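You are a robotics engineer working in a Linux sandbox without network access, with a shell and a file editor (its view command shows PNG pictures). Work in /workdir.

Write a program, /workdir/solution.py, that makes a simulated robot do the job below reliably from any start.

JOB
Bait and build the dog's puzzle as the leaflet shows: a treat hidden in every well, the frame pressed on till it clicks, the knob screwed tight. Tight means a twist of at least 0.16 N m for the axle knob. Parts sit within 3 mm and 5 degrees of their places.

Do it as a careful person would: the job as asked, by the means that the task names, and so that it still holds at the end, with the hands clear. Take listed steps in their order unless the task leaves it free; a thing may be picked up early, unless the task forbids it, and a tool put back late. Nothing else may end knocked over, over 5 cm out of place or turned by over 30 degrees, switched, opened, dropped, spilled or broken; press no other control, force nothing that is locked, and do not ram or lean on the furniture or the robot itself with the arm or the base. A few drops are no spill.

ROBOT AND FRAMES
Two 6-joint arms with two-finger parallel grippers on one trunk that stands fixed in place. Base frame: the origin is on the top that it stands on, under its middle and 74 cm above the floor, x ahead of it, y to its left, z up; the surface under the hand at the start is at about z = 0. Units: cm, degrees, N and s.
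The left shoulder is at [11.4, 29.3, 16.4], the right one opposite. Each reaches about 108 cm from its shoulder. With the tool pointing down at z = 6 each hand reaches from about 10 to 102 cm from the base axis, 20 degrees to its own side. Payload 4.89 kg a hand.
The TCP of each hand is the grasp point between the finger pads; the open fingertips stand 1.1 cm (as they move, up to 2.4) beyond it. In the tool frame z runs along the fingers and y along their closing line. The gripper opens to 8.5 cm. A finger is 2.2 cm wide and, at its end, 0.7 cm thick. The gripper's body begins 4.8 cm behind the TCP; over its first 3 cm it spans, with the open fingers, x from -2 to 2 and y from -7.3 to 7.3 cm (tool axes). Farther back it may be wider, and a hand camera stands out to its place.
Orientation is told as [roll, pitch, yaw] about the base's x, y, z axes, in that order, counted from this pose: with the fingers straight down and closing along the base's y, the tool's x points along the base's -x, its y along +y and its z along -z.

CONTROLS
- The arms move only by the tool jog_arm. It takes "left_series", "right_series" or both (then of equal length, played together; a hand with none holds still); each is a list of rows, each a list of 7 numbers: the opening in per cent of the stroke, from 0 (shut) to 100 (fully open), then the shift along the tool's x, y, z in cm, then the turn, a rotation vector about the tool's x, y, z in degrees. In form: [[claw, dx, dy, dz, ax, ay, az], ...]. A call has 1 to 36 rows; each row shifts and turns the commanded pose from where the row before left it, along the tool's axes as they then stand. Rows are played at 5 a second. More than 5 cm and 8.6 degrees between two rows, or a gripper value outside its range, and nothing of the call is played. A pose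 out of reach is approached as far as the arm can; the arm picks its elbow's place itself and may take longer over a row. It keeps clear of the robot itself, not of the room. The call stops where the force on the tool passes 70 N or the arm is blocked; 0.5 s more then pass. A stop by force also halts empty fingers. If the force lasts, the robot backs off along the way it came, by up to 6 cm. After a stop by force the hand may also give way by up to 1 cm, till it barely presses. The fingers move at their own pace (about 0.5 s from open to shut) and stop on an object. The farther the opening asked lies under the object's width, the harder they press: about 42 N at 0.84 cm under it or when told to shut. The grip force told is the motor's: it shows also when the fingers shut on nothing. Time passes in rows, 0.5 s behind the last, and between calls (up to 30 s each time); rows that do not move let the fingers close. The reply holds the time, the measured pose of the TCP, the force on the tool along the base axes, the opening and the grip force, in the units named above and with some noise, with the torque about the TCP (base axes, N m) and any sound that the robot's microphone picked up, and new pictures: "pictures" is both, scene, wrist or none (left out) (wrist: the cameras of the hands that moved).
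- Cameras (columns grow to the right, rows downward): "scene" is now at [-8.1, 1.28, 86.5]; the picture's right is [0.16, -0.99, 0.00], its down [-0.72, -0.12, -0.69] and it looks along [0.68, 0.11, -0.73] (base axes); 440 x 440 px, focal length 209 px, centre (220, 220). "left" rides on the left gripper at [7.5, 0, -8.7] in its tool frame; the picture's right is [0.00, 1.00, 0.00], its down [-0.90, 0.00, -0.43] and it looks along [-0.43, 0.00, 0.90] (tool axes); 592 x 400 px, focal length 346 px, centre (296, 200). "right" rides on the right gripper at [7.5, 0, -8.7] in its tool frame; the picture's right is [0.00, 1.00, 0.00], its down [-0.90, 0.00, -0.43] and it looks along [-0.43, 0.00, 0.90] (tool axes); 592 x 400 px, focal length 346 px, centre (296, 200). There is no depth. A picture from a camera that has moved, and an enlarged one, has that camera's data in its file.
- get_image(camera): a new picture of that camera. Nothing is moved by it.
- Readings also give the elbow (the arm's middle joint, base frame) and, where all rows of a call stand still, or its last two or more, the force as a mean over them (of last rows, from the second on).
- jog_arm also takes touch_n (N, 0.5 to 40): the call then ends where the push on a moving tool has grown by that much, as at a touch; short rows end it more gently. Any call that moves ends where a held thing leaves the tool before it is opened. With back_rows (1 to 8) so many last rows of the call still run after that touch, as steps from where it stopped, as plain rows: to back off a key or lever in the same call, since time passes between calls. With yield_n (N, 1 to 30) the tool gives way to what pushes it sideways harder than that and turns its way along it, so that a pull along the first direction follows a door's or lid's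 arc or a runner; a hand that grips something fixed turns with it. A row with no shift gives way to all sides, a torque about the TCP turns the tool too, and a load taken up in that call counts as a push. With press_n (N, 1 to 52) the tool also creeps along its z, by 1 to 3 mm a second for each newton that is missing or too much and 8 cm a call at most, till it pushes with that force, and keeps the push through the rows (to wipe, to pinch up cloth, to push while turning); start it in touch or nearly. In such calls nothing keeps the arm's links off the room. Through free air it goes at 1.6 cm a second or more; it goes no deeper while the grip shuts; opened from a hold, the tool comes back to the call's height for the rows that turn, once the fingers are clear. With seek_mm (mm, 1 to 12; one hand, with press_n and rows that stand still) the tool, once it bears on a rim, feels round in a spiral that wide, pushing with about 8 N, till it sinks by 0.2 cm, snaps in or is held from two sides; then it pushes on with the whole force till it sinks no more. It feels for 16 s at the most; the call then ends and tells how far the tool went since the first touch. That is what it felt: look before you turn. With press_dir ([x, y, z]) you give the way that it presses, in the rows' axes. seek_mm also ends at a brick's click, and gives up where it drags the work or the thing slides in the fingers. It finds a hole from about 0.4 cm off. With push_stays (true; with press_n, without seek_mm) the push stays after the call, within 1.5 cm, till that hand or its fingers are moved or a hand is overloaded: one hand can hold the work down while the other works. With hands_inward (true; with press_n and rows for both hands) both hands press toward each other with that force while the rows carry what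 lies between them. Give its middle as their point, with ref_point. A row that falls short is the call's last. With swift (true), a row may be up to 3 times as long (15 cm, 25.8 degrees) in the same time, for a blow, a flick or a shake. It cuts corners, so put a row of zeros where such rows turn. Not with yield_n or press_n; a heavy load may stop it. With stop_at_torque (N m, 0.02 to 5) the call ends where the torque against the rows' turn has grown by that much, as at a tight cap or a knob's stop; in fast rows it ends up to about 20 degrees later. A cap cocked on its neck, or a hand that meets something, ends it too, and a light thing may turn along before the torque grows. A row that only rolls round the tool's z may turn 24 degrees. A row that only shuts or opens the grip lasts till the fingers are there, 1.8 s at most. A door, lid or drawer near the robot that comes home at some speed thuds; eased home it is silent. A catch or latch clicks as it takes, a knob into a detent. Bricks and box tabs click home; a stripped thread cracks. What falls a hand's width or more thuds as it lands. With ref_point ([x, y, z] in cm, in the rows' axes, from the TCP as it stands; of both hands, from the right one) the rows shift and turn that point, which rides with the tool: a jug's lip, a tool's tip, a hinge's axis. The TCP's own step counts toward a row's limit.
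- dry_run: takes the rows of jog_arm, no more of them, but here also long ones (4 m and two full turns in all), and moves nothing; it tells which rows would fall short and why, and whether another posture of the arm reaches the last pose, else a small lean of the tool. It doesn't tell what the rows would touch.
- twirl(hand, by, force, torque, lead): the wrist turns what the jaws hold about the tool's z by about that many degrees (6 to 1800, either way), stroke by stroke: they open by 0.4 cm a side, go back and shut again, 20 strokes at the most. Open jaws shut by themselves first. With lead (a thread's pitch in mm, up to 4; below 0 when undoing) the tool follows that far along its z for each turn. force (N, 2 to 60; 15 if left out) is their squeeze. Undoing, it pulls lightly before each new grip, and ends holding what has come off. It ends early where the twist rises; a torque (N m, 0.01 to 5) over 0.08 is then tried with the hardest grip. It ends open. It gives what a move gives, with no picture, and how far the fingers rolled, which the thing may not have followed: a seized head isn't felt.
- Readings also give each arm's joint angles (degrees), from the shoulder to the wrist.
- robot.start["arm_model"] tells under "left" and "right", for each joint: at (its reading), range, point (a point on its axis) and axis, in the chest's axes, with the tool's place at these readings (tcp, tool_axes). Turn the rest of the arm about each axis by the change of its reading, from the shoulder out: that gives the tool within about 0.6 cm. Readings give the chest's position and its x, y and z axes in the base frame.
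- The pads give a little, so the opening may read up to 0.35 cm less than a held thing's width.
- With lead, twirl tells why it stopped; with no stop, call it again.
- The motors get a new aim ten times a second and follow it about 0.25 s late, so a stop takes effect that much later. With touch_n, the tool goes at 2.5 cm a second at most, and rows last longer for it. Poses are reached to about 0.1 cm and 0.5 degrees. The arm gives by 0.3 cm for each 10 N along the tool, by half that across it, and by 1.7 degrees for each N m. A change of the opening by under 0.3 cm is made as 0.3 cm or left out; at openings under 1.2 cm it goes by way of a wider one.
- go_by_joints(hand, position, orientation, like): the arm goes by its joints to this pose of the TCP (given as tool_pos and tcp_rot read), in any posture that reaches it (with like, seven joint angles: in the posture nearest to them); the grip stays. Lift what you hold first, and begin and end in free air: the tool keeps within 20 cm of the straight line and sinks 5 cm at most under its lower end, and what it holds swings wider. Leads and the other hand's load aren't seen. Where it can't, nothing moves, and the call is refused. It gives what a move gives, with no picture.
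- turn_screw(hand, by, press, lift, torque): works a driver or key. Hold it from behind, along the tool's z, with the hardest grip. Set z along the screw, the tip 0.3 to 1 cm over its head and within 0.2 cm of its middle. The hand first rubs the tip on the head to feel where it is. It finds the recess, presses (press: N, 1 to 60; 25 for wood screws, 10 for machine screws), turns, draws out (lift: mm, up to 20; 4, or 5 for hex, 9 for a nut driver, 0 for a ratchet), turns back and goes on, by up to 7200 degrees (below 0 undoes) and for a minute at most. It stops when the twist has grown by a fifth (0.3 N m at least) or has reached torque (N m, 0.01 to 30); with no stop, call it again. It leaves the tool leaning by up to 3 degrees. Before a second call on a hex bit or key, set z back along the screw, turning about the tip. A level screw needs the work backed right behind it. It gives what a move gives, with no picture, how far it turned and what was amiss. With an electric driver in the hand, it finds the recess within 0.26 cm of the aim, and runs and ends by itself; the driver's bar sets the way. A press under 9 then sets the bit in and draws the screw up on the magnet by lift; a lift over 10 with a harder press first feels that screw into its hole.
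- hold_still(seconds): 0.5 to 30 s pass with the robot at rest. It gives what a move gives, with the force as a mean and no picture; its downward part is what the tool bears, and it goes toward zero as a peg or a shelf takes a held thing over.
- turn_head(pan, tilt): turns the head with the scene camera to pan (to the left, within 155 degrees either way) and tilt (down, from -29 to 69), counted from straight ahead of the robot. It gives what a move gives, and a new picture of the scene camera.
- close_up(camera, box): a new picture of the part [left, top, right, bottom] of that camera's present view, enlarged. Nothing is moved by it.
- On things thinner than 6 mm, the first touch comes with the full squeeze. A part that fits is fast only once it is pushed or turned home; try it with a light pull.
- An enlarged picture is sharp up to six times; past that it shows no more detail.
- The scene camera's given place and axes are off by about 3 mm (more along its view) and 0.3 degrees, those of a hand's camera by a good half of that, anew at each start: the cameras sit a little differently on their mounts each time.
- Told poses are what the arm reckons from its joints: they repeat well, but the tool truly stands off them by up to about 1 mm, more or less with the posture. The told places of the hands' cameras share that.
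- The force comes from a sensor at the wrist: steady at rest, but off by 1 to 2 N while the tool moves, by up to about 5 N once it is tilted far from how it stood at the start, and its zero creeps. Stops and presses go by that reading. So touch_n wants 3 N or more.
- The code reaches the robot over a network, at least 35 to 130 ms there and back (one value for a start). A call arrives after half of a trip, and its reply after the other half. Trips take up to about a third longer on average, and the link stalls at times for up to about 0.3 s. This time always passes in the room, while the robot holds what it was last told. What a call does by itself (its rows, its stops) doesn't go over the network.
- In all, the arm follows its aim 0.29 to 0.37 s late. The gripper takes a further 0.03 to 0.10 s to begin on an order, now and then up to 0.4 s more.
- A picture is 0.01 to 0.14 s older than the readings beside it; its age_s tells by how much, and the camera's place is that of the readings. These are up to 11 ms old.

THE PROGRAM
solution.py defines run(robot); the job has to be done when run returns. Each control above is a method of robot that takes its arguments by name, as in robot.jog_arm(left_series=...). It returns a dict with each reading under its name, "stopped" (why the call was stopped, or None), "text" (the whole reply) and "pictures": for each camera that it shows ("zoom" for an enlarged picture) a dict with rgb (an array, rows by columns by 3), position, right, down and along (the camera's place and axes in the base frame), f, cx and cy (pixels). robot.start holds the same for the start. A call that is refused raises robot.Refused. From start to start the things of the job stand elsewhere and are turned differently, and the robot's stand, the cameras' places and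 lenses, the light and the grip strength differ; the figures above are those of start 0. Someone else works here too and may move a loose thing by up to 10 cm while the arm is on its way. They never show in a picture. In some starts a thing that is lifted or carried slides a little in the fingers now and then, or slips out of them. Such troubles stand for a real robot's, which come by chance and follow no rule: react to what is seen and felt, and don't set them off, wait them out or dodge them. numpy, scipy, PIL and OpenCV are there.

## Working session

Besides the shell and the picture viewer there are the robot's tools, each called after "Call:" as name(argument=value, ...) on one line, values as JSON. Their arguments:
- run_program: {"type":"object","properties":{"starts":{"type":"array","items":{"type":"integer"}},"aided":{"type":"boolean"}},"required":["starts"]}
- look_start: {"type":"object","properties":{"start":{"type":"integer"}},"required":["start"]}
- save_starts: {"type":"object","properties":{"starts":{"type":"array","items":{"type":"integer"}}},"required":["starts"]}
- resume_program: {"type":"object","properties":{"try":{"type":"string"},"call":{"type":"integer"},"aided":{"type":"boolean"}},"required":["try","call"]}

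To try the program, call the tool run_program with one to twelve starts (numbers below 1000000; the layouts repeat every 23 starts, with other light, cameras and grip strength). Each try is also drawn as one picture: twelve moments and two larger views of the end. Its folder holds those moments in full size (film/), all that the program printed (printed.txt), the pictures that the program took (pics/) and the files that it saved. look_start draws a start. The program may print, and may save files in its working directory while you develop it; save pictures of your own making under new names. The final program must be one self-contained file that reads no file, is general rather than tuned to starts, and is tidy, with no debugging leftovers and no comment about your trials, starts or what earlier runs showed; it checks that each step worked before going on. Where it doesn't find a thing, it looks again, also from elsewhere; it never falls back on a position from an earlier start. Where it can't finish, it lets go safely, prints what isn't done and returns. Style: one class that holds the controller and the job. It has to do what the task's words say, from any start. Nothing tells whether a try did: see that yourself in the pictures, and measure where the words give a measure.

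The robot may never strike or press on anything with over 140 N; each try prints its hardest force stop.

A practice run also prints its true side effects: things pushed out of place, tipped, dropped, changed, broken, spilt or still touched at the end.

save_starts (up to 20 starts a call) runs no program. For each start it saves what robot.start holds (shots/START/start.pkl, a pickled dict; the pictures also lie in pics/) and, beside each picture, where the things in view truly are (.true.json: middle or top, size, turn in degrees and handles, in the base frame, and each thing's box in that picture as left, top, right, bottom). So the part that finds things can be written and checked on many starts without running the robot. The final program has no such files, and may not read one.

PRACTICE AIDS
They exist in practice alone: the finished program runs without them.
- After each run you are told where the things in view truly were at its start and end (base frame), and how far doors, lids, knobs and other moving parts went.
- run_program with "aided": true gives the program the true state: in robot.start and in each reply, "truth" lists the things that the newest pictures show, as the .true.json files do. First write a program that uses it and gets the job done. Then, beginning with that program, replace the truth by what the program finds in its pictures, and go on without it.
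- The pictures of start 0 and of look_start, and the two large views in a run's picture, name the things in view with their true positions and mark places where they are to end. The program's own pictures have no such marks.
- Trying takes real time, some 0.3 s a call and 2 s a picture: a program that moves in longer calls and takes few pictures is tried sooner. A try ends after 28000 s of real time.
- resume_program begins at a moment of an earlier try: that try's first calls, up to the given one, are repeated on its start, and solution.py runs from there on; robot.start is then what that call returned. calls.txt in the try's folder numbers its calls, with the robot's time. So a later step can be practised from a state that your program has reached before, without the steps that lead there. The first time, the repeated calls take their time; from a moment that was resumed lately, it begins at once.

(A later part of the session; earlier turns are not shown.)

```bash
cd /workdir && ls && wc -l src/*.py && ls runs | tail -20
```

```text
base_x.py
cal.pkl
dbg.py
dbgf.py
e1.py
e2.py
e3.py
e4.py
e5.py
e6.py
easels.pkl
ed.py
exp.py
grid.py
lg.sh
lib.py
meas.py
mk.py
mont.py
ov.py
ov2.py
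pics
runs
shots
sm.sh
solution.py
src
src_022
start0
t1.py
t10.py
t11.py
t12.py
t13.py
t14.py
t15.py
t16.py
t17.py
t18.py
t19.py
t2.py
t20.py
t21.py
t22.py
t23.py
t24.py
t3.py
t4.py
t5.py
t6.py
t7.py
t8.py
t9.py
  233 src/a_head.py
  152 src/b_motion.py
  250 src/c_vision.py
  289 src/d_find.py
  144 src/e_plan.py
  354 src/f_job.py
 1422 total
017_start36
017_start37
017_start42
017_start43
018_start24
018_start27
018_start33
018_start37
018_start40
018_start44
019_start37
022_start27
022_start44
022_start49
022_start51
022_start52
022_start55
023_start48
023_start53
023_start61
Run 022 (27,44,49,51,52,55) debug build: all 6 OK, no side effects (took 4.3 h on the clock). Untested layouts w/ current code: 2,7,8,11,12,15,16,18,22
```

```bash
cd /workdir && cat src/a_head.py src/b_motion.py
```

```text
"""Baits and builds the dog's puzzle in the order of its leaflet.

Lengths are in cm, angles in degrees, poses are 4 x 4 matrices in the robot's base frame.
Every part is found by its colour, measured by fitting its outline to pictures, and
measured again in the hand and in its place.
"""
from collections import namedtuple
from itertools import product, takewhile
from operator import attrgetter

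import cv2
import numpy as np
from scipy.optimize import least_squares
from scipy.spatial import ConvexHull
from scipy.spatial.transform import Rotation

UP = np.array([0.0, 0.0, 1.0])
FINGERS_DOWN = np.diag([-1.0, 1.0, -1.0, 1.0])
CORNERS = np.array(list(product((-1, 1), repeat=3)))
LATTICE = np.array(list(product(np.linspace(-1, 1, 9), (-1, 0, 1), np.linspace(-1, 1, 9))))


def shift(x=0.0, y=0.0, z=0.0):
    pose = np.eye(4)
    pose[:3, 3] = x, y, z
    return pose


def turn(x=0.0, y=0.0, z=0.0):
    """The turn by a rotation vector."""
    pose = np.eye(4)
    pose[:3, :3] = cv2.Rodrigues(np.radians([x, y, z]))[0]
    return pose


def inverse(pose):
    return np.linalg.inv(pose)


def carry(pose, points):
    return np.asarray(points, float) @ pose[:3, :3].T + pose[:3, 3]


def turned_about(pose, point, rotation):
    return shift(*point) @ turn(*rotation) @ shift(*-np.asarray(point)) @ pose


def rotation_of(pose):
    return Rotation.from_matrix(pose[:3, :3]).as_rotvec(degrees=True)


def swing(start, end):
    """The rotation vector of the shortest turn from one direction to another."""
    axis = np.cross(start, end)
    size = np.linalg.norm(axis)
    return np.degrees(np.arctan2(size, np.dot(start, end))) * axis / max(size, 1e-12)


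def angle_between(one, other):
    return np.linalg.norm(swing(one, other))


def tilt_of(pose):
    return np.degrees(np.arccos(np.clip(pose[2, 2], -1, 1)))


def yaw_of(pose):
    return np.degrees(np.arctan2(pose[1, 0] - pose[0, 1], pose[0, 0] + pose[1, 1]))


def wrap(angle, period=360.0):
    return (angle + period / 2) % period - period / 2


def apart(one, other):
    """The level distance between two poses."""
    return np.linalg.norm(one[:2, 3] - other[:2, 3])


def same_part(one, other, within=1.5):
    return one.kind == other.kind and apart(one.pose, other.pose) < within


def circle(radius, z, x=0.0, y=0.0, count=32):
    angles = np.linspace(0, 2 * np.pi, count, endpoint=False)
    return np.c_[x + radius * np.cos(angles), y + radius * np.sin(angles), np.full(count, z)]


def oblong(half_x, half_y, radius, z):
    points = carry(turn(z=0.1), circle(radius, z))
    points[:, :2] += np.sign(points[:, :2]) * [half_x - radius, half_y - radius]
    return points


def lobes(radius, z):
    return circle(radius * (1 + 0.045 * np.cos(np.arange(64) * np.pi / 4)), z, count=64)


def lathe(*profile, section=circle):
    return np.vstack([section(radius, z) for radius, z in profile])


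def prism(outline, height):
    return np.vstack([outline, outline + height * UP])


def swivel(z):
    points = np.vstack([circle(1.62, z, x=-3.48), circle(2.42, z, x=3.28)])
    return points[ConvexHull(points[:, :2]).vertices]


def skin(corners):
    """Points all over the convex hull of the corners."""
    faces = corners[ConvexHull(corners).simplices]
    points = np.linspace(faces, np.roll(faces, 1, axis=1), 32).reshape(-1, 3)
    return points[np.unique(np.round(points / 0.3), axis=0, return_index=True)[1]]


# Places on the puzzle's base, from the middle of its top face.
AXLE, PIN_HOLE, SWIVEL_WELL = (-5.18, -8.96), (-1.7, -8.96), (1.6, -9.0)
SLIDER_WELLS = [(-5.0, 0.0), (5.0, 0.0)]
CONE_WELLS = [(5.8, 8.2), (0.0, 10.8), (-5.8, 8.2)]
MAT_TOP, BASE_TOP, RAIL_HEIGHT, AXLE_HEIGHT = 1.0, 3.2, 0.8, 7.2
MAT_HALF, BASE_HALF = (17.0, 43.0), (9.5, 14.5)
TABLE = np.array([(x, y, -MAT_TOP) for x in (-38, 21) for y in (-60, 60)])
IRONING_BOARD_Y, IRONING_BOARD_TOP = -56.0, 15.0
EASEL_HALF, EASEL_HEIGHT, EASEL_LEAN, EASEL_DEPTH = 21.0, 26.3, 14.8, 18.3
EASEL_CLEAR_X = 28.5    # with its foot this far straight ahead, both shoulders swing past it

# A shape is made of convex pieces, listed from the top down, and of rims: sharp edges that
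# show from above. Its origin is the middle of its underside.
PIECES = {
    "treat": [lathe((1.15, 0), (1.3, 0.15), (1.3, 1.05), (1.15, 1.2))],
    "slider": [lathe((0.78, 0.7), (0.78, 2.55), (0.55, 2.8)), prism(oblong(2.4, 2.2, 0.4, 0), 0.7)],
    "frame": [prism(oblong(9.0, 2.92, 0.6, 0), 0.9)],
    "cone": [lathe((1.1, 2.9), (1.1, 4.3), (0.8, 4.6)),
             lathe((2.1, 0), (2.2, 0.1), (2.2, 0.95), (2.0, 1.6), (1.1, 2.9))],
    "orange cup": [prism(swivel(0), 2.0)],
    "yellow cup": [prism(swivel(0), 2.0)],
    "lid": [prism(swivel(0), 1.0)],
    "ring": [lathe((1.34, 0), (1.4, 0.06), (1.4, 0.74), (1.34, 0.8))],
    "knob": [lathe((1.1, 0), (1.62, 0.6), (1.62, 1.95), (1.31, 2.2), section=lobes)],
    "pin": [lathe((0.9, 6.0), (0.9, 7.9), (0.6, 8.2)), lathe((0.25, 0), (0.4, 0.25), (0.4, 6.0))],
    "holder": [lathe((1.4, 0), (1.4, 2.2))],
    "axle": [lathe((0.6, 0), (0.6, 5.8), (0.4, AXLE_HEIGHT))],
    "rail": [prism(oblong(9.0, 2.9, 0.5, 0), RAIL_HEIGHT)],
    "base": [prism(oblong(*BASE_HALF, 2.3, -2.2), 2.2)],
    "mat": [oblong(16.55, 42.55, 0.2, 0)],
    "easel": [np.array([(x, y, z) for x, z in ((0, 0.4), (-EASEL_LEAN, EASEL_HEIGHT))
                        for y in (-EASEL_HALF, EASEL_HALF)]),
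              np.array([(x, y, 0.2) for x in (-1, -EASEL_DEPTH)
                        for y in (-EASEL_HALF, EASEL_HALF)])],
}
# What a part hides in a picture: of the frame, only its bars.
MASKS = dict(PIECES, frame=[(x, y, 0.45) + CORNERS * (*half, 0.45) for side in (-1, 1)
                            for x, y, half in ((8 * side, 0, (1, 2.9)), (0, 2.3 * side, (9, 0.6)))])
CUP_RIMS = [circle(0.63, 2, x=-3.48), circle(0.44, 2), circle(1.63, 2, x=3.28), swivel(2)]
RIMS = {
    "treat": [circle(1.3, 1.05)],
    "slider": [circle(0.55, 2.8), oblong(2.4, 2.2, 0.4, 0.7)],
    "frame": [oblong(6.97, 1.67, 0.5, 0.9), circle(0.34, 0.9, x=8.3), circle(0.34, 0.9, x=-8.3),
              oblong(9.0, 2.92, 0.6, 0.9)],
    "cone": [circle(0.8, 4.6), circle(1.1, 4.3)],
    "orange cup": CUP_RIMS,
    "yellow cup": CUP_RIMS,
    "lid": [circle(0.63, 1, x=-3.48), circle(0.44, 1), swivel(1)],
    "ring": [circle(0.64, 0.7), circle(1.4, 0.74)],
    "knob": [lobes(1.31, 2.2), lobes(1.62, 1.95)],
    "pin": [circle(0.6, 8.2)],
    "base": ([circle(1.63, 0, *well) for well in SLIDER_WELLS + [SWIVEL_WELL]]
             + [circle(2.26, 0, *well) for well in CONE_WELLS] + [circle(0.42, 0, *PIN_HOLE)]),
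}
SKINS = {kind: np.vstack([skin(piece) for piece in pieces])
         for kind, pieces in PIECES.items() if kind not in ("base", "mat", "easel")}
SKINS.update({kind: SKINS[kind][(np.abs(SKINS[kind][:, :2]) > window).any(1)]
              for kind, window in (("rail", (7.5, 2.2)), ("frame", (7.0, 1.7)))})
SKINS["easel"] = np.array(
    [(-0.4 - EASEL_LEAN * up, y, EASEL_HEIGHT * up)
     for up in np.linspace(0, 1, 21) for y in np.linspace(-EASEL_HALF, EASEL_HALF, 29)]
    + [(-EASEL_DEPTH + 3.3 * up, y, 25 * up)
       for up in np.linspace(0, 1, 21) for y in (-12.6, 12.6)])

# count: how many there are; symmetry: the least turn that leaves it alike; level: the height of
# what shows most from above. The fingers take it at `grip` (x, and the height of their tips),
# where it is `width` across, closing along its y or turned from that by steps of `grip_step`.
Kind = namedtuple("Kind", "count symmetry level width grip grip_step")
ROUND = 15
KINDS = {
    "cone": Kind(3, ROUND, 1.3, 2.2, (0, 2.9), ROUND),
    "slider": Kind(2, 180, 0.6, 1.6, (0, 1.1), 90),
    "frame": Kind(1, 180, 0.6, 5.8, (0, 0.18), 180),
    "lid": Kind(1, 360, 0.6, 4.05, (-1, 0.2), 180),
    "yellow cup": Kind(1, 360, 1.2, 4.05, (-1, 0.4), 180),
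    "orange cup": Kind(1, 360, 1.2, 4.05, (-1, 0.4), 180),
    "pin": Kind(1, ROUND, 7.1, 1.8, (0, 6.2), ROUND),
    "treat": Kind(8, ROUND, 0.7, 2.6, (0, 0.35), ROUND),
    "ring": Kind(1, ROUND, 0.6, 2.8, (0, 0.18), ROUND),
    "knob": Kind(1, 45, 1.6, 3.25, (0, 0.45), 45),
}
PLAIN = {"ring", "knob"}
SWIVELS = {"orange cup", "yellow cup", "lid"}
TWO_SIDED = {"ring", "treat"}
STUBBY = {"ring", "treat", "knob"}
Part = namedtuple("Part", "kind pose score", defaults=[1.0])
Load = namedtuple("Load", "kind in_hand")
SCORE = attrgetter("score")
# How far a guessed pose may be off, as three shifts and three turns: standing flat, or anyhow.
FLAT, ANYHOW = (1, 1, 0.03, 0.1, 0.1, 20), (1, 1, 1, 20, 20, 20)

SIDE = {"left": 1, "right": -1}
PARKED = {"left": shift(30, 27.5, 36) @ FINGERS_DOWN, "right": shift(36, -32, 34) @ FINGERS_DOWN}
# Places over the mat, for the left hand, from which the table is looked over.
SURVEY, SECOND_SURVEY = ((-12, 30), (-2, 12)), ((6, 34), (-16, 20))
FULL_OPENING, FIRM_SQUEEZE = 8.5, 1.0
GENTLE_FORCE, LEAST_FORCE = 1.75, 0.45
# The knuckles, the gripper's body and the camera in the tool's frame: (middle, half size).
HAND_BOXES = [((0, 0, -7.2), (2, 6.2, 2.4)), ((0, 0, -18.2), (4, 4, 10.4)),
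              ((7, 0, -10.4), (3.5, 2.8, 3))]
TIGHTENING_TWIST, THREAD_LEAD = 0.24, 1.25
ATTEMPTS = 8


class Unfinished(Exception):
    """A step of the job can't be done."""


class Setback(Unfinished):
    """An attempt has failed, and another one may do better."""


class PuzzleBuilder:
    """Moves the arms, reads the pictures and builds the puzzle."""

    def __init__(self, robot):
        self.robot = robot
        self.now = dict(robot.start)
        self.opening = {hand: FULL_OPENING for hand in SIDE}
        self.mount = {camera: np.eye(4) for camera in ("scene", *SIDE)}
        self.grey = {camera: np.log([101.0, 99.0, 96.0]) for camera in self.mount}
        self.wide = {camera: self.develop(robot.start["pictures"][camera], camera)
                     for camera in self.mount}
        self.hand = "right"
        self.at_rest = True
        self.sounds = ""
        self.base = self.mat = self.easel = self.easel_home = self.holder = None
        self.load = None        # the part in the fingers
        self.stray = None       # where a part was lost, or was left badly seated
        self.fallen = set()     # the kinds of which a part has gone astray
        self.loose = []         # the parts that lie about
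        self.mistaken = []      # spots that turned out to be no part
        self.tried = []         # the parts that the hand has reached for
        self.placed = [Part("axle", shift(*AXLE)), Part("rail", shift())]

    # ------------------------------------------------------------------ motion

    def call(self, control, **arguments):
        reply = getattr(self.robot, control)(**arguments)
        self.now.update(reply)
        self.at_rest = control == "hold_still"
        self.sounds += str(reply.get("heard", ""))
        return reply

    def rest(self):
        if not self.at_rest:
            self.call("hold_still", seconds=0.5)

    def reading(self, name):
        return np.array(self.now[f"{self.hand}_{name}"])

    def tool(self, hand=None):
        hand = hand or self.hand
        pose = shift(*self.now[hand + "_tool_pos"])
        pose[:3, :3] = Rotation.from_euler("xyz", self.now[hand + "_tcp_rot"], True).as_matrix()
        return pose @ FINGERS_DOWN

    def heading(self, pose):
        """The direction in which the arm points when its tool has this pose."""
        side = SIDE[self.hand]
        x, y = carry(pose, -24.2 * UP)[:2] - [6, 42 * side]
        return np.degrees(np.arctan2(y, x) + side * np.arcsin(13.4 / max(np.hypot(x, y), 13.4)))

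    def stance(self, pose):
        """The tool's place, lean and yaw; the yaw is counted as the wrist has to turn."""
        heading = self.heading(pose)
        return np.r_[pose[:3, 3], swing(UP, -pose[:3, 2])[:2],
                     heading + wrap(yaw_of(pose @ FINGERS_DOWN) - heading)]

    def path(self, start, goal, stride, bend=8):
        first, last = self.stance(start), self.stance(goal)
        count = max(np.linalg.norm((last - first)[:3]) / stride,
                    np.linalg.norm((last - first)[3:]) / bend)
        return [shift(*at[:3]) @ turn(*at[3:5]) @ turn(z=at[5]) @ FINGERS_DOWN
                for at in np.linspace(first, last, int(count) + 2)]

    def series(self, steps):
        claw = 100 * float(np.clip(self.opening[self.hand] / FULL_OPENING, 0, 1))
        return {self.hand + "_series":
                [[claw, *step[:3, 3].tolist(), *rotation_of(step).tolist()] for step in steps]}

    def jog(self, steps, **options):
        reply = self.call("jog_arm", **self.series(steps), **options)
        if self.load and not self.holding():
            raise Setback(f"the {self.load.kind} has slipped from the fingers")
        return reply

    @staticmethod
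    def strides(poses):
        return [inverse(one) @ other for one, other in zip(poses, poses[1:])]

    def short_of_easel(self, poses):
        """The poses of a path up to where the arm would meet the easel."""
        if self.easel is None:
            return poses
        least = min(self.arm_gap(poses[0], self.easel) - 0.02, -0.2)
        return list(takewhile(lambda pose: self.arm_gap(pose, self.easel) > least, poses))

    def reaches(self, *goals):
        """Whether the arm can take up these poses, one after the other."""
        poses = [self.tool()]
        for goal in goals:
            poses += self.path(poses[-1], goal, 40, 40)[1:]
        if len(self.short_of_easel(poses)) < len(poses):
            return False
        return "fall short" not in self.robot.dry_run(**self.series(self.strides(poses)))["text"]

    def move(self, goal, stride=4.0, **options):
        """Moves the tool straight to the goal; tells whether it got there."""
        steps = self.strides(self.short_of_easel(self.path(self.tool(), goal, stride)))
        for first in range(0, len(steps), 36):
            if self.jog(steps[first:first + 36], **options)["stopped"]:
                break
        miss = inverse(goal) @ self.tool()
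        return np.linalg.norm(miss[:3, 3]) < 0.8 and np.linalg.norm(rotation_of(miss)) < 3

    def settle(self, goal):
        """Comes to the goal repeatedly by the same run-up, which takes out the motors' play."""
        away = inverse(goal) @ shift(0.4, 0.4, 0.7) @ turned_about(goal, goal[:3, 3], [1.5] * 3)
        self.move(goal)
        for _ in range(4):
            miss = inverse(self.tool()) @ goal
            if np.linalg.norm(miss[:2, 3]) < 0.02 and np.abs(rotation_of(miss)).max() < 0.13:
                break
            self.jog([miss @ away, np.eye(4), np.eye(4), inverse(away), np.eye(4)])

    def rise(self, height, stride=2.0):
        self.move(shift(z=height) @ self.tool(), stride)

    def sink_to(self, height):
        """Feels its way down, giving way to the sides; tells whether it got to the height."""
        before = np.inf
        while self.tool()[2, 3] < before - 0.15:
            before = self.tool()[2, 3]
            self.move(shift(z=height - before) @ self.tool(), 0.2, touch_n=6, yield_n=2)
            if self.tool()[2, 3] < height + 0.3:
                return True
        return False

    def set_opening(self, width):
        self.opening[self.hand] = width
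        self.jog([np.eye(4)] * 2)

    def travel(self, goal):
        """Goes up, across and down to the goal, as low as the things in between allow."""
        start, things = self.tool(), self.obstacles()
        width = max(self.reading("width"), self.opening[self.hand])

        def clear(one, other):
            return all(min(self.gaps(pose, width, things)) > 0.8
                       for pose in self.path(one, other, 1.5))

        for level in max(start[2, 3], goal[2, 3]) + np.arange(16):
            up, across = (shift(z=level - pose[2, 3]) @ pose for pose in (start, goal))
            if clear(up, across):
                break
        legs = [up] * int(level > start[2, 3]) + [across] + [goal] * int(level > goal[2, 3])
        for leg, after in zip(legs, legs[1:] + [None]):
            if not self.move(leg) and (after is None or not clear(self.tool(), after)):
                raise Setback("the arm was stopped on its way")

    def use(self, hand):
        """Parks the working hand if the other one is wanted."""
        if hand != self.hand:
            self.travel(PARKED[self.hand])
            self.hand = hand
```

```bash
cd /workdir && cat src/c_vision.py
```

```text
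    # ------------------------------------------------------------------ pictures

    @staticmethod
    def project(view, points):
        seen = carry(view["to_camera"], points)
        return view["centre"] + view["f"] * seen[..., :2] / np.maximum(seen[..., 2:], 0.5)

    @staticmethod
    def sample(image, pixels):
        maps = (pixels.reshape(len(pixels), -1, 2) - 0.5).astype(np.float32)
        values = cv2.remap(image, maps, None, cv2.INTER_LINEAR)
        return values.reshape(pixels.shape[:-1] + image.shape[2:])

    def paint(self, mask, view, points, value):
        hull = cv2.convexHull(self.project(view, points).astype(np.float32))
        cv2.fillConvexPoly(mask, np.round(hull - 0.5).astype(np.int32), value)

    def develop(self, picture, camera):
        """A view: the picture's redness, yellowness and brightness, and its true camera pose."""
        told = shift(*picture["position"])
        told[:3, :3] = np.c_[picture["right"], picture["down"], picture["along"]]
        pose = told @ self.mount[camera]
        light = np.log(cv2.GaussianBlur(picture["rgb"].astype(np.float32), (0, 0), 0.8) + 8)
        red, green, blue = np.moveaxis(light - self.grey[camera], -1, 0).astype(np.float32)
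        view = {"told": told, "pose": pose, "to_camera": inverse(pose),
                "f": picture["f"], "centre": np.array([picture["cx"], picture["cy"]]),
                "colour": np.dstack([red - green, green - blue, green])}
        free = np.zeros(green.shape, np.float32)
        free[1:-1, 1:-1] = 1
        view["carrier"] = np.eye(4) if camera == "scene" else self.tool(camera)
        if camera != "scene":
            for middle, half in self.finger_boxes(self.now[camera + "_width"] + 0.1):
                self.paint(free, view, carry(view["carrier"], middle + (half + 0.1) * CORNERS), 0)
        view["free"] = cv2.erode(free, np.ones((5, 5)))
        return view

    def look(self, camera=None):
        camera = camera or self.hand
        self.rest()
        picture = self.robot.get_image(camera=camera)["pictures"][camera]
        self.wide[camera] = self.develop(picture, camera)
        return self.wide[camera]

    def zoom(self, kind, pose, margin, camera=None):
        """An enlarged view of a part and a margin around it."""
        camera = camera or self.hand
        self.rest()
        wide = self.wide[camera]
        if camera != "scene":
            pose = wide["carrier"] @ inverse(self.tool()) @ pose
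        points = carry(pose, np.vstack(PIECES[kind]))[:, None] + 0.7 * margin * CORNERS
        pixels = self.project(wide, points.reshape(-1, 3))
        low = np.clip(pixels.min(0), 0, 2 * wide["centre"] - 40)
        high = np.clip(pixels.max(0), low + 40, 2 * wide["centre"])
        reply = self.robot.close_up(camera=camera, box=[int(edge) for edge in (*low, *high)])
        return self.develop(reply["pictures"]["zoom"], camera)

    def without(self, view, parts):
        """The view with these parts blanked out."""
        free = view["free"].copy()
        for part in parts:
            for piece in MASKS[part.kind]:
                points = (piece[:, None] + 0.12 * CORNERS).reshape(-1, 3)
                self.paint(free, view, carry(part.pose, points), 0)
        return dict(view, free=free)

    def balance(self, view, camera):
        """Takes the mat as the grey by which this camera's colours are judged."""
        grid = np.array(list(product(range(-15, 16), range(-42, 43), [0])), float)
        pixels = self.project(view, carry(self.mat, grid[np.abs(grid[:, 1]) > 17]))
        seen = self.sample(view["free"], pixels) > 0.5
        red, yellow, bright = np.median(self.sample(view["colour"], pixels)[seen], axis=0)
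        self.grey[camera] = self.grey[camera] + bright + [red, 0, -yellow]
        view["colour"] -= np.float32([red, yellow, bright])

    def likeness(self, kind, colour):
        """How much each colour in the hand's camera is that of the part: 1 for fully."""
        red, yellow, bright = np.moveaxis(colour, -1, 0)

        def ramp(value, none, full):
            return np.clip((value - none) / (full - none), 0, 1)

        # To an overexposed camera a treat's top is yellow, and only a cup's hollows are orange.
        ceiling = np.log(255) - self.grey[self.hand][0]
        glare = ramp(ceiling, 0.65, 0.5)
        if kind == "treat":
            burnt = 0.7 * glare * (red + bright > ceiling) * ramp(yellow, 0.48, 0.58)
            return np.maximum(ramp(red + yellow, 0.6, 1.0) * ramp(red - 0.3 * yellow, 0.0, 0.08)
                              * ramp(red - 0.8 * yellow, 0.06, -0.02), burnt)
        if kind == "slider":
            return ramp(red, 0.0, 0.14) * ramp(yellow, -0.08, -0.28)
        if kind == "cone":
            return ramp(red, 0.0, -0.12) * ramp(yellow, -0.05, -0.2)
        if kind == "frame":
            return ramp(red, -0.08, -0.25) * ramp(np.abs(yellow) + 0.45 * red, 0.05, -0.03)
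        if kind == "lid":
            return ramp(red, -0.04, -0.18) * ramp(yellow + 0.45 * red, -0.03, 0.07)
        if kind == "yellow cup":
            return ramp(yellow - 2.2 * red, 0.15, 0.35) * ramp(red, -0.15, -0.08)
        if kind == "orange cup":
            return (ramp(red - 0.28 * yellow + 0.19 * bright, 0.18, 0.31)
                    * ramp(yellow - 0.25 * red, 0.03, 0.1) * (1 + 2 * glare))
        if kind == "pin":
            return ramp(red - 1.6 * np.abs(yellow), 0.15, 0.35)
        plain = ramp(np.abs(red) + np.abs(yellow), 0.42, 0.25)
        if kind == "knob":
            return plain * ramp(bright, 0.35, -0.9)
        return plain * ramp(bright, 0.1, 0.5) * ramp(yellow, 0.35, 0.08)

    def has_colour(self, part, view):
        """Whether the view shows the part's colour in its place; black and white tell nothing."""
        pixels = self.project(view, carry(part.pose, SKINS[part.kind]))
        seen = self.sample(view["free"], pixels)
        like = self.likeness(part.kind, self.sample(view["colour"], pixels))
        return part.kind in PLAIN or (like * seen).sum() > 0.2 * seen.sum()

    # ------------------------------------------------------------------ outlines

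    def edges(self, kind, pose, view):
        """Points on the part's visible edges: (places, picture normals, is on the outline)."""
        loops = []
        for piece in PIECES[kind]:
            points = carry(pose, piece)
            pixels = self.project(view, points)
            order = cv2.convexHull(pixels.astype(np.float32), returnPoints=False)[:, 0]
            loops.append((points[order], pixels[order]))
        outlines = len(loops)
        tops = [points[:, 2].max() for points in PIECES[kind] + RIMS.get(kind, [])]
        sight = view["pose"][:3, 3] - pose[:3, 3]
        if sight @ pose[:3, 2] > 0.3 * np.linalg.norm(sight):
            rims = [carry(pose, rim) for rim in RIMS.get(kind, [])]
            loops += [(rim, self.project(view, rim)) for rim in rims]
        sides = []
        for points, pixels in loops:
            run = np.r_[pixels[1:], pixels[:1]] - pixels
            length = np.hypot(*run.T) + 1e-9
            sides.append((length, run[:, ::-1] * [1, -1] / length[:, None]))
        spacing = max(sum(length.sum() for length, _ in sides) / 240, 2.0)
        found = []
        for index, ((points, _), (length, normals)) in enumerate(zip(loops, sides)):
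            along = np.interp(np.arange(0, length.sum(), spacing), np.r_[0, length.cumsum()],
                              np.arange(len(length) + 1))
            side, share = along.astype(int) % len(length), (along % 1)[:, None]
            places = points[side] * (1 - share) + points[(side + 1) % len(points)] * share
            pixels, shown = self.project(view, places), np.ones(len(places), bool)
            for other in range(outlines):
                if other != index and (index < outlines or tops[other] > tops[index] + 0.4):
                    walls = sides[other][1]
                    shown &= (pixels @ walls.T - (loops[other][1] * walls).sum(1)).max(1) > 1
            found.append((places[shown], normals[side][shown],
                          np.full(shown.sum(), index < outlines)))
        return [np.concatenate(column) for column in zip(*found)]

    def match(self, kind, pose, view, reach):
        """Looks across each edge, up to `reach` cm, for the edge in the picture.

        Gives the edge points, their normals, how far off the picture's edges are (pixels)
        and how distinct they are (0 to 1).
        """
        places, normals, outer = self.edges(kind, pose, view)
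        pixels = self.project(view, places)
        span = max(reach * view["f"] / np.linalg.norm(places.mean(0) - view["pose"][:3, 3]), 2.5)
        seen = self.sample(view["free"], pixels) > 0.5
        if seen.sum() < 8:
            return places[:0], normals[:0], np.zeros(0), np.zeros(0)
        places, normals, outer, pixels = places[seen], normals[seen], outer[seen], pixels[seen]
        step = max(span / 12, 1.0)
        count = int(span / step) + 2
        offsets = np.arange(-count, count + 1) * step
        line = pixels[:, None] + offsets[None, :, None] * normals[:, None]
        aside = (normals[:, ::-1] * [1.5, -1.5])[:, None]
        colour = sum(self.sample(view["colour"], line + k * aside) for k in (-1, 0, 1)) / 3
        change = colour[:, 2:] - colour[:, :-2]
        strength = np.linalg.norm(change * [1, 1, 0.6], axis=-1)
        if kind in KINDS and kind not in PLAIN:
            like = self.likeness(kind, colour)
            leaving = np.clip(like[:, :-2] - like[:, 2:], -0.1, 0.3)
            strength *= np.where(outer[:, None], 0.5 + 5 * leaving, 1)
        free = self.sample(view["free"], line) > 0.5
        strength *= free[:, 2:] & free[:, :-2]
        before, here, after = strength[:, :-2], strength[:, 1:-1], strength[:, 2:]
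        nearness = np.exp(-(offsets[2:-2] / span) ** 2)
        merit = ((here >= before) & (here > after)) * np.sqrt(here) * nearness
        best = np.arange(len(places)), merit.argmax(1)
        before, here, after = before[best], here[best], after[best]
        peak = np.clip((after - before) / np.maximum(4 * here - 2 * (before + after), 1e-6), -1, 1)
        distinct = (merit[best] > 0) * here ** 2 / (here ** 2 + 0.04 ** 2)
        return places, normals, offsets[2:-2][best[1]] + peak * step, distinct

    def fit(self, kind, guess, views, slack, reaches=(0.8, 0.5, 0.3, 0.2, 0.12, 0.08, 0.05),
            axes=np.eye(3)):
        """Moves a guessed pose till the part's edges lie on those in the views.

        `slack` is how far the guess may be off: three shifts and three turns along `axes`.
        """
        pose, moved = guess, np.zeros(6)
        slack = np.r_[slack[:3], np.radians(slack[3:])]
        for reach in reaches:
            middle = self.middle(kind, pose)
            normal, pull = np.eye(6), -moved
            for view in views:
                places, normals, off, weight = self.match(kind, pose, view, reach)
                seen = carry(view["to_camera"], places)
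                way = np.c_[normals, -(normals * seen[:, :2]).sum(1) / seen[:, 2]]
                way = way @ view["pose"][:3, :3].T
                rows = np.c_[way @ axes, np.cross(places - middle, way) @ axes] * slack
                pixel = seen[:, 2] / view["f"]
                spread = np.maximum(0.4 * reach, 0.7 * pixel)
                weight = weight / (spread ** 2 + (off * pixel) ** 2) / 4
                normal += rows.T @ (rows * weight[:, None])
                pull += rows.T @ (off * pixel * weight)
            step = np.linalg.solve(normal, pull)
            moved += step
            step = step * slack
            pose = shift(*axes @ step[:3]) @ turned_about(pose, middle, np.degrees(axes @ step[3:]))
        return pose

    def agreement(self, kind, pose, views):
        """The share of the part's edges that the views show where this pose has them."""
        shares = []
        for view in views:
            places, _, off, distinct = self.match(kind, pose, view, 0.1)
            if not len(places):
                return 0.0
            scale = view["f"] / np.linalg.norm(places.mean(0) - view["pose"][:3, 3])
            shares.append(np.mean(distinct * np.exp(-(off / max(0.045 * scale, 1.3)) ** 2)))
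        return float(np.mean(shares))

    def best_fit(self, kind, guesses, views, slack, axes=np.eye(3)):
        """The best of the fits from several guesses and from poses scattered around the best."""
        def rated(guess, reaches):
            pose = self.fit(kind, guess, views, slack, reaches, axes)
            lowest = carry(pose, np.vstack(PIECES[kind]))[:, 2].min()
            return Part(kind, pose, self.agreement(kind, pose, views) + min(lowest + 0.3, 0))

        fine = (0.3, 0.2, 0.2, 0.12, 0.12, 0.08, 0.05)
        rough = sorted((rated(guess, (1.2, 0.8, 0.5, 0.3, 0.2)) for guess in guesses), key=SCORE)
        best = max((rated(part.pose, fine) for part in rough[-5:]), key=SCORE)
        scatter = np.where(np.greater(slack, [0.5] * 3 + [5] * 3), np.minimum(slack, ANYHOW), 0)
        for step in np.random.default_rng(0).normal(0, 0.4, (8 * (scatter > 0).sum(), 6)) * scatter:
            guess = turned_about(best.pose, self.middle(kind, best.pose), axes @ step[3:])
            other = rated(shift(*axes @ step[:3]) @ guess, (0.8, 0.5) + fine)
            if other.score > best.score + 0.02:
                best = other
        return best

    @staticmethod
    def middle(kind, pose):
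        return carry(pose, UP * PIECES[kind][0][:, 2].max() / 2)
```

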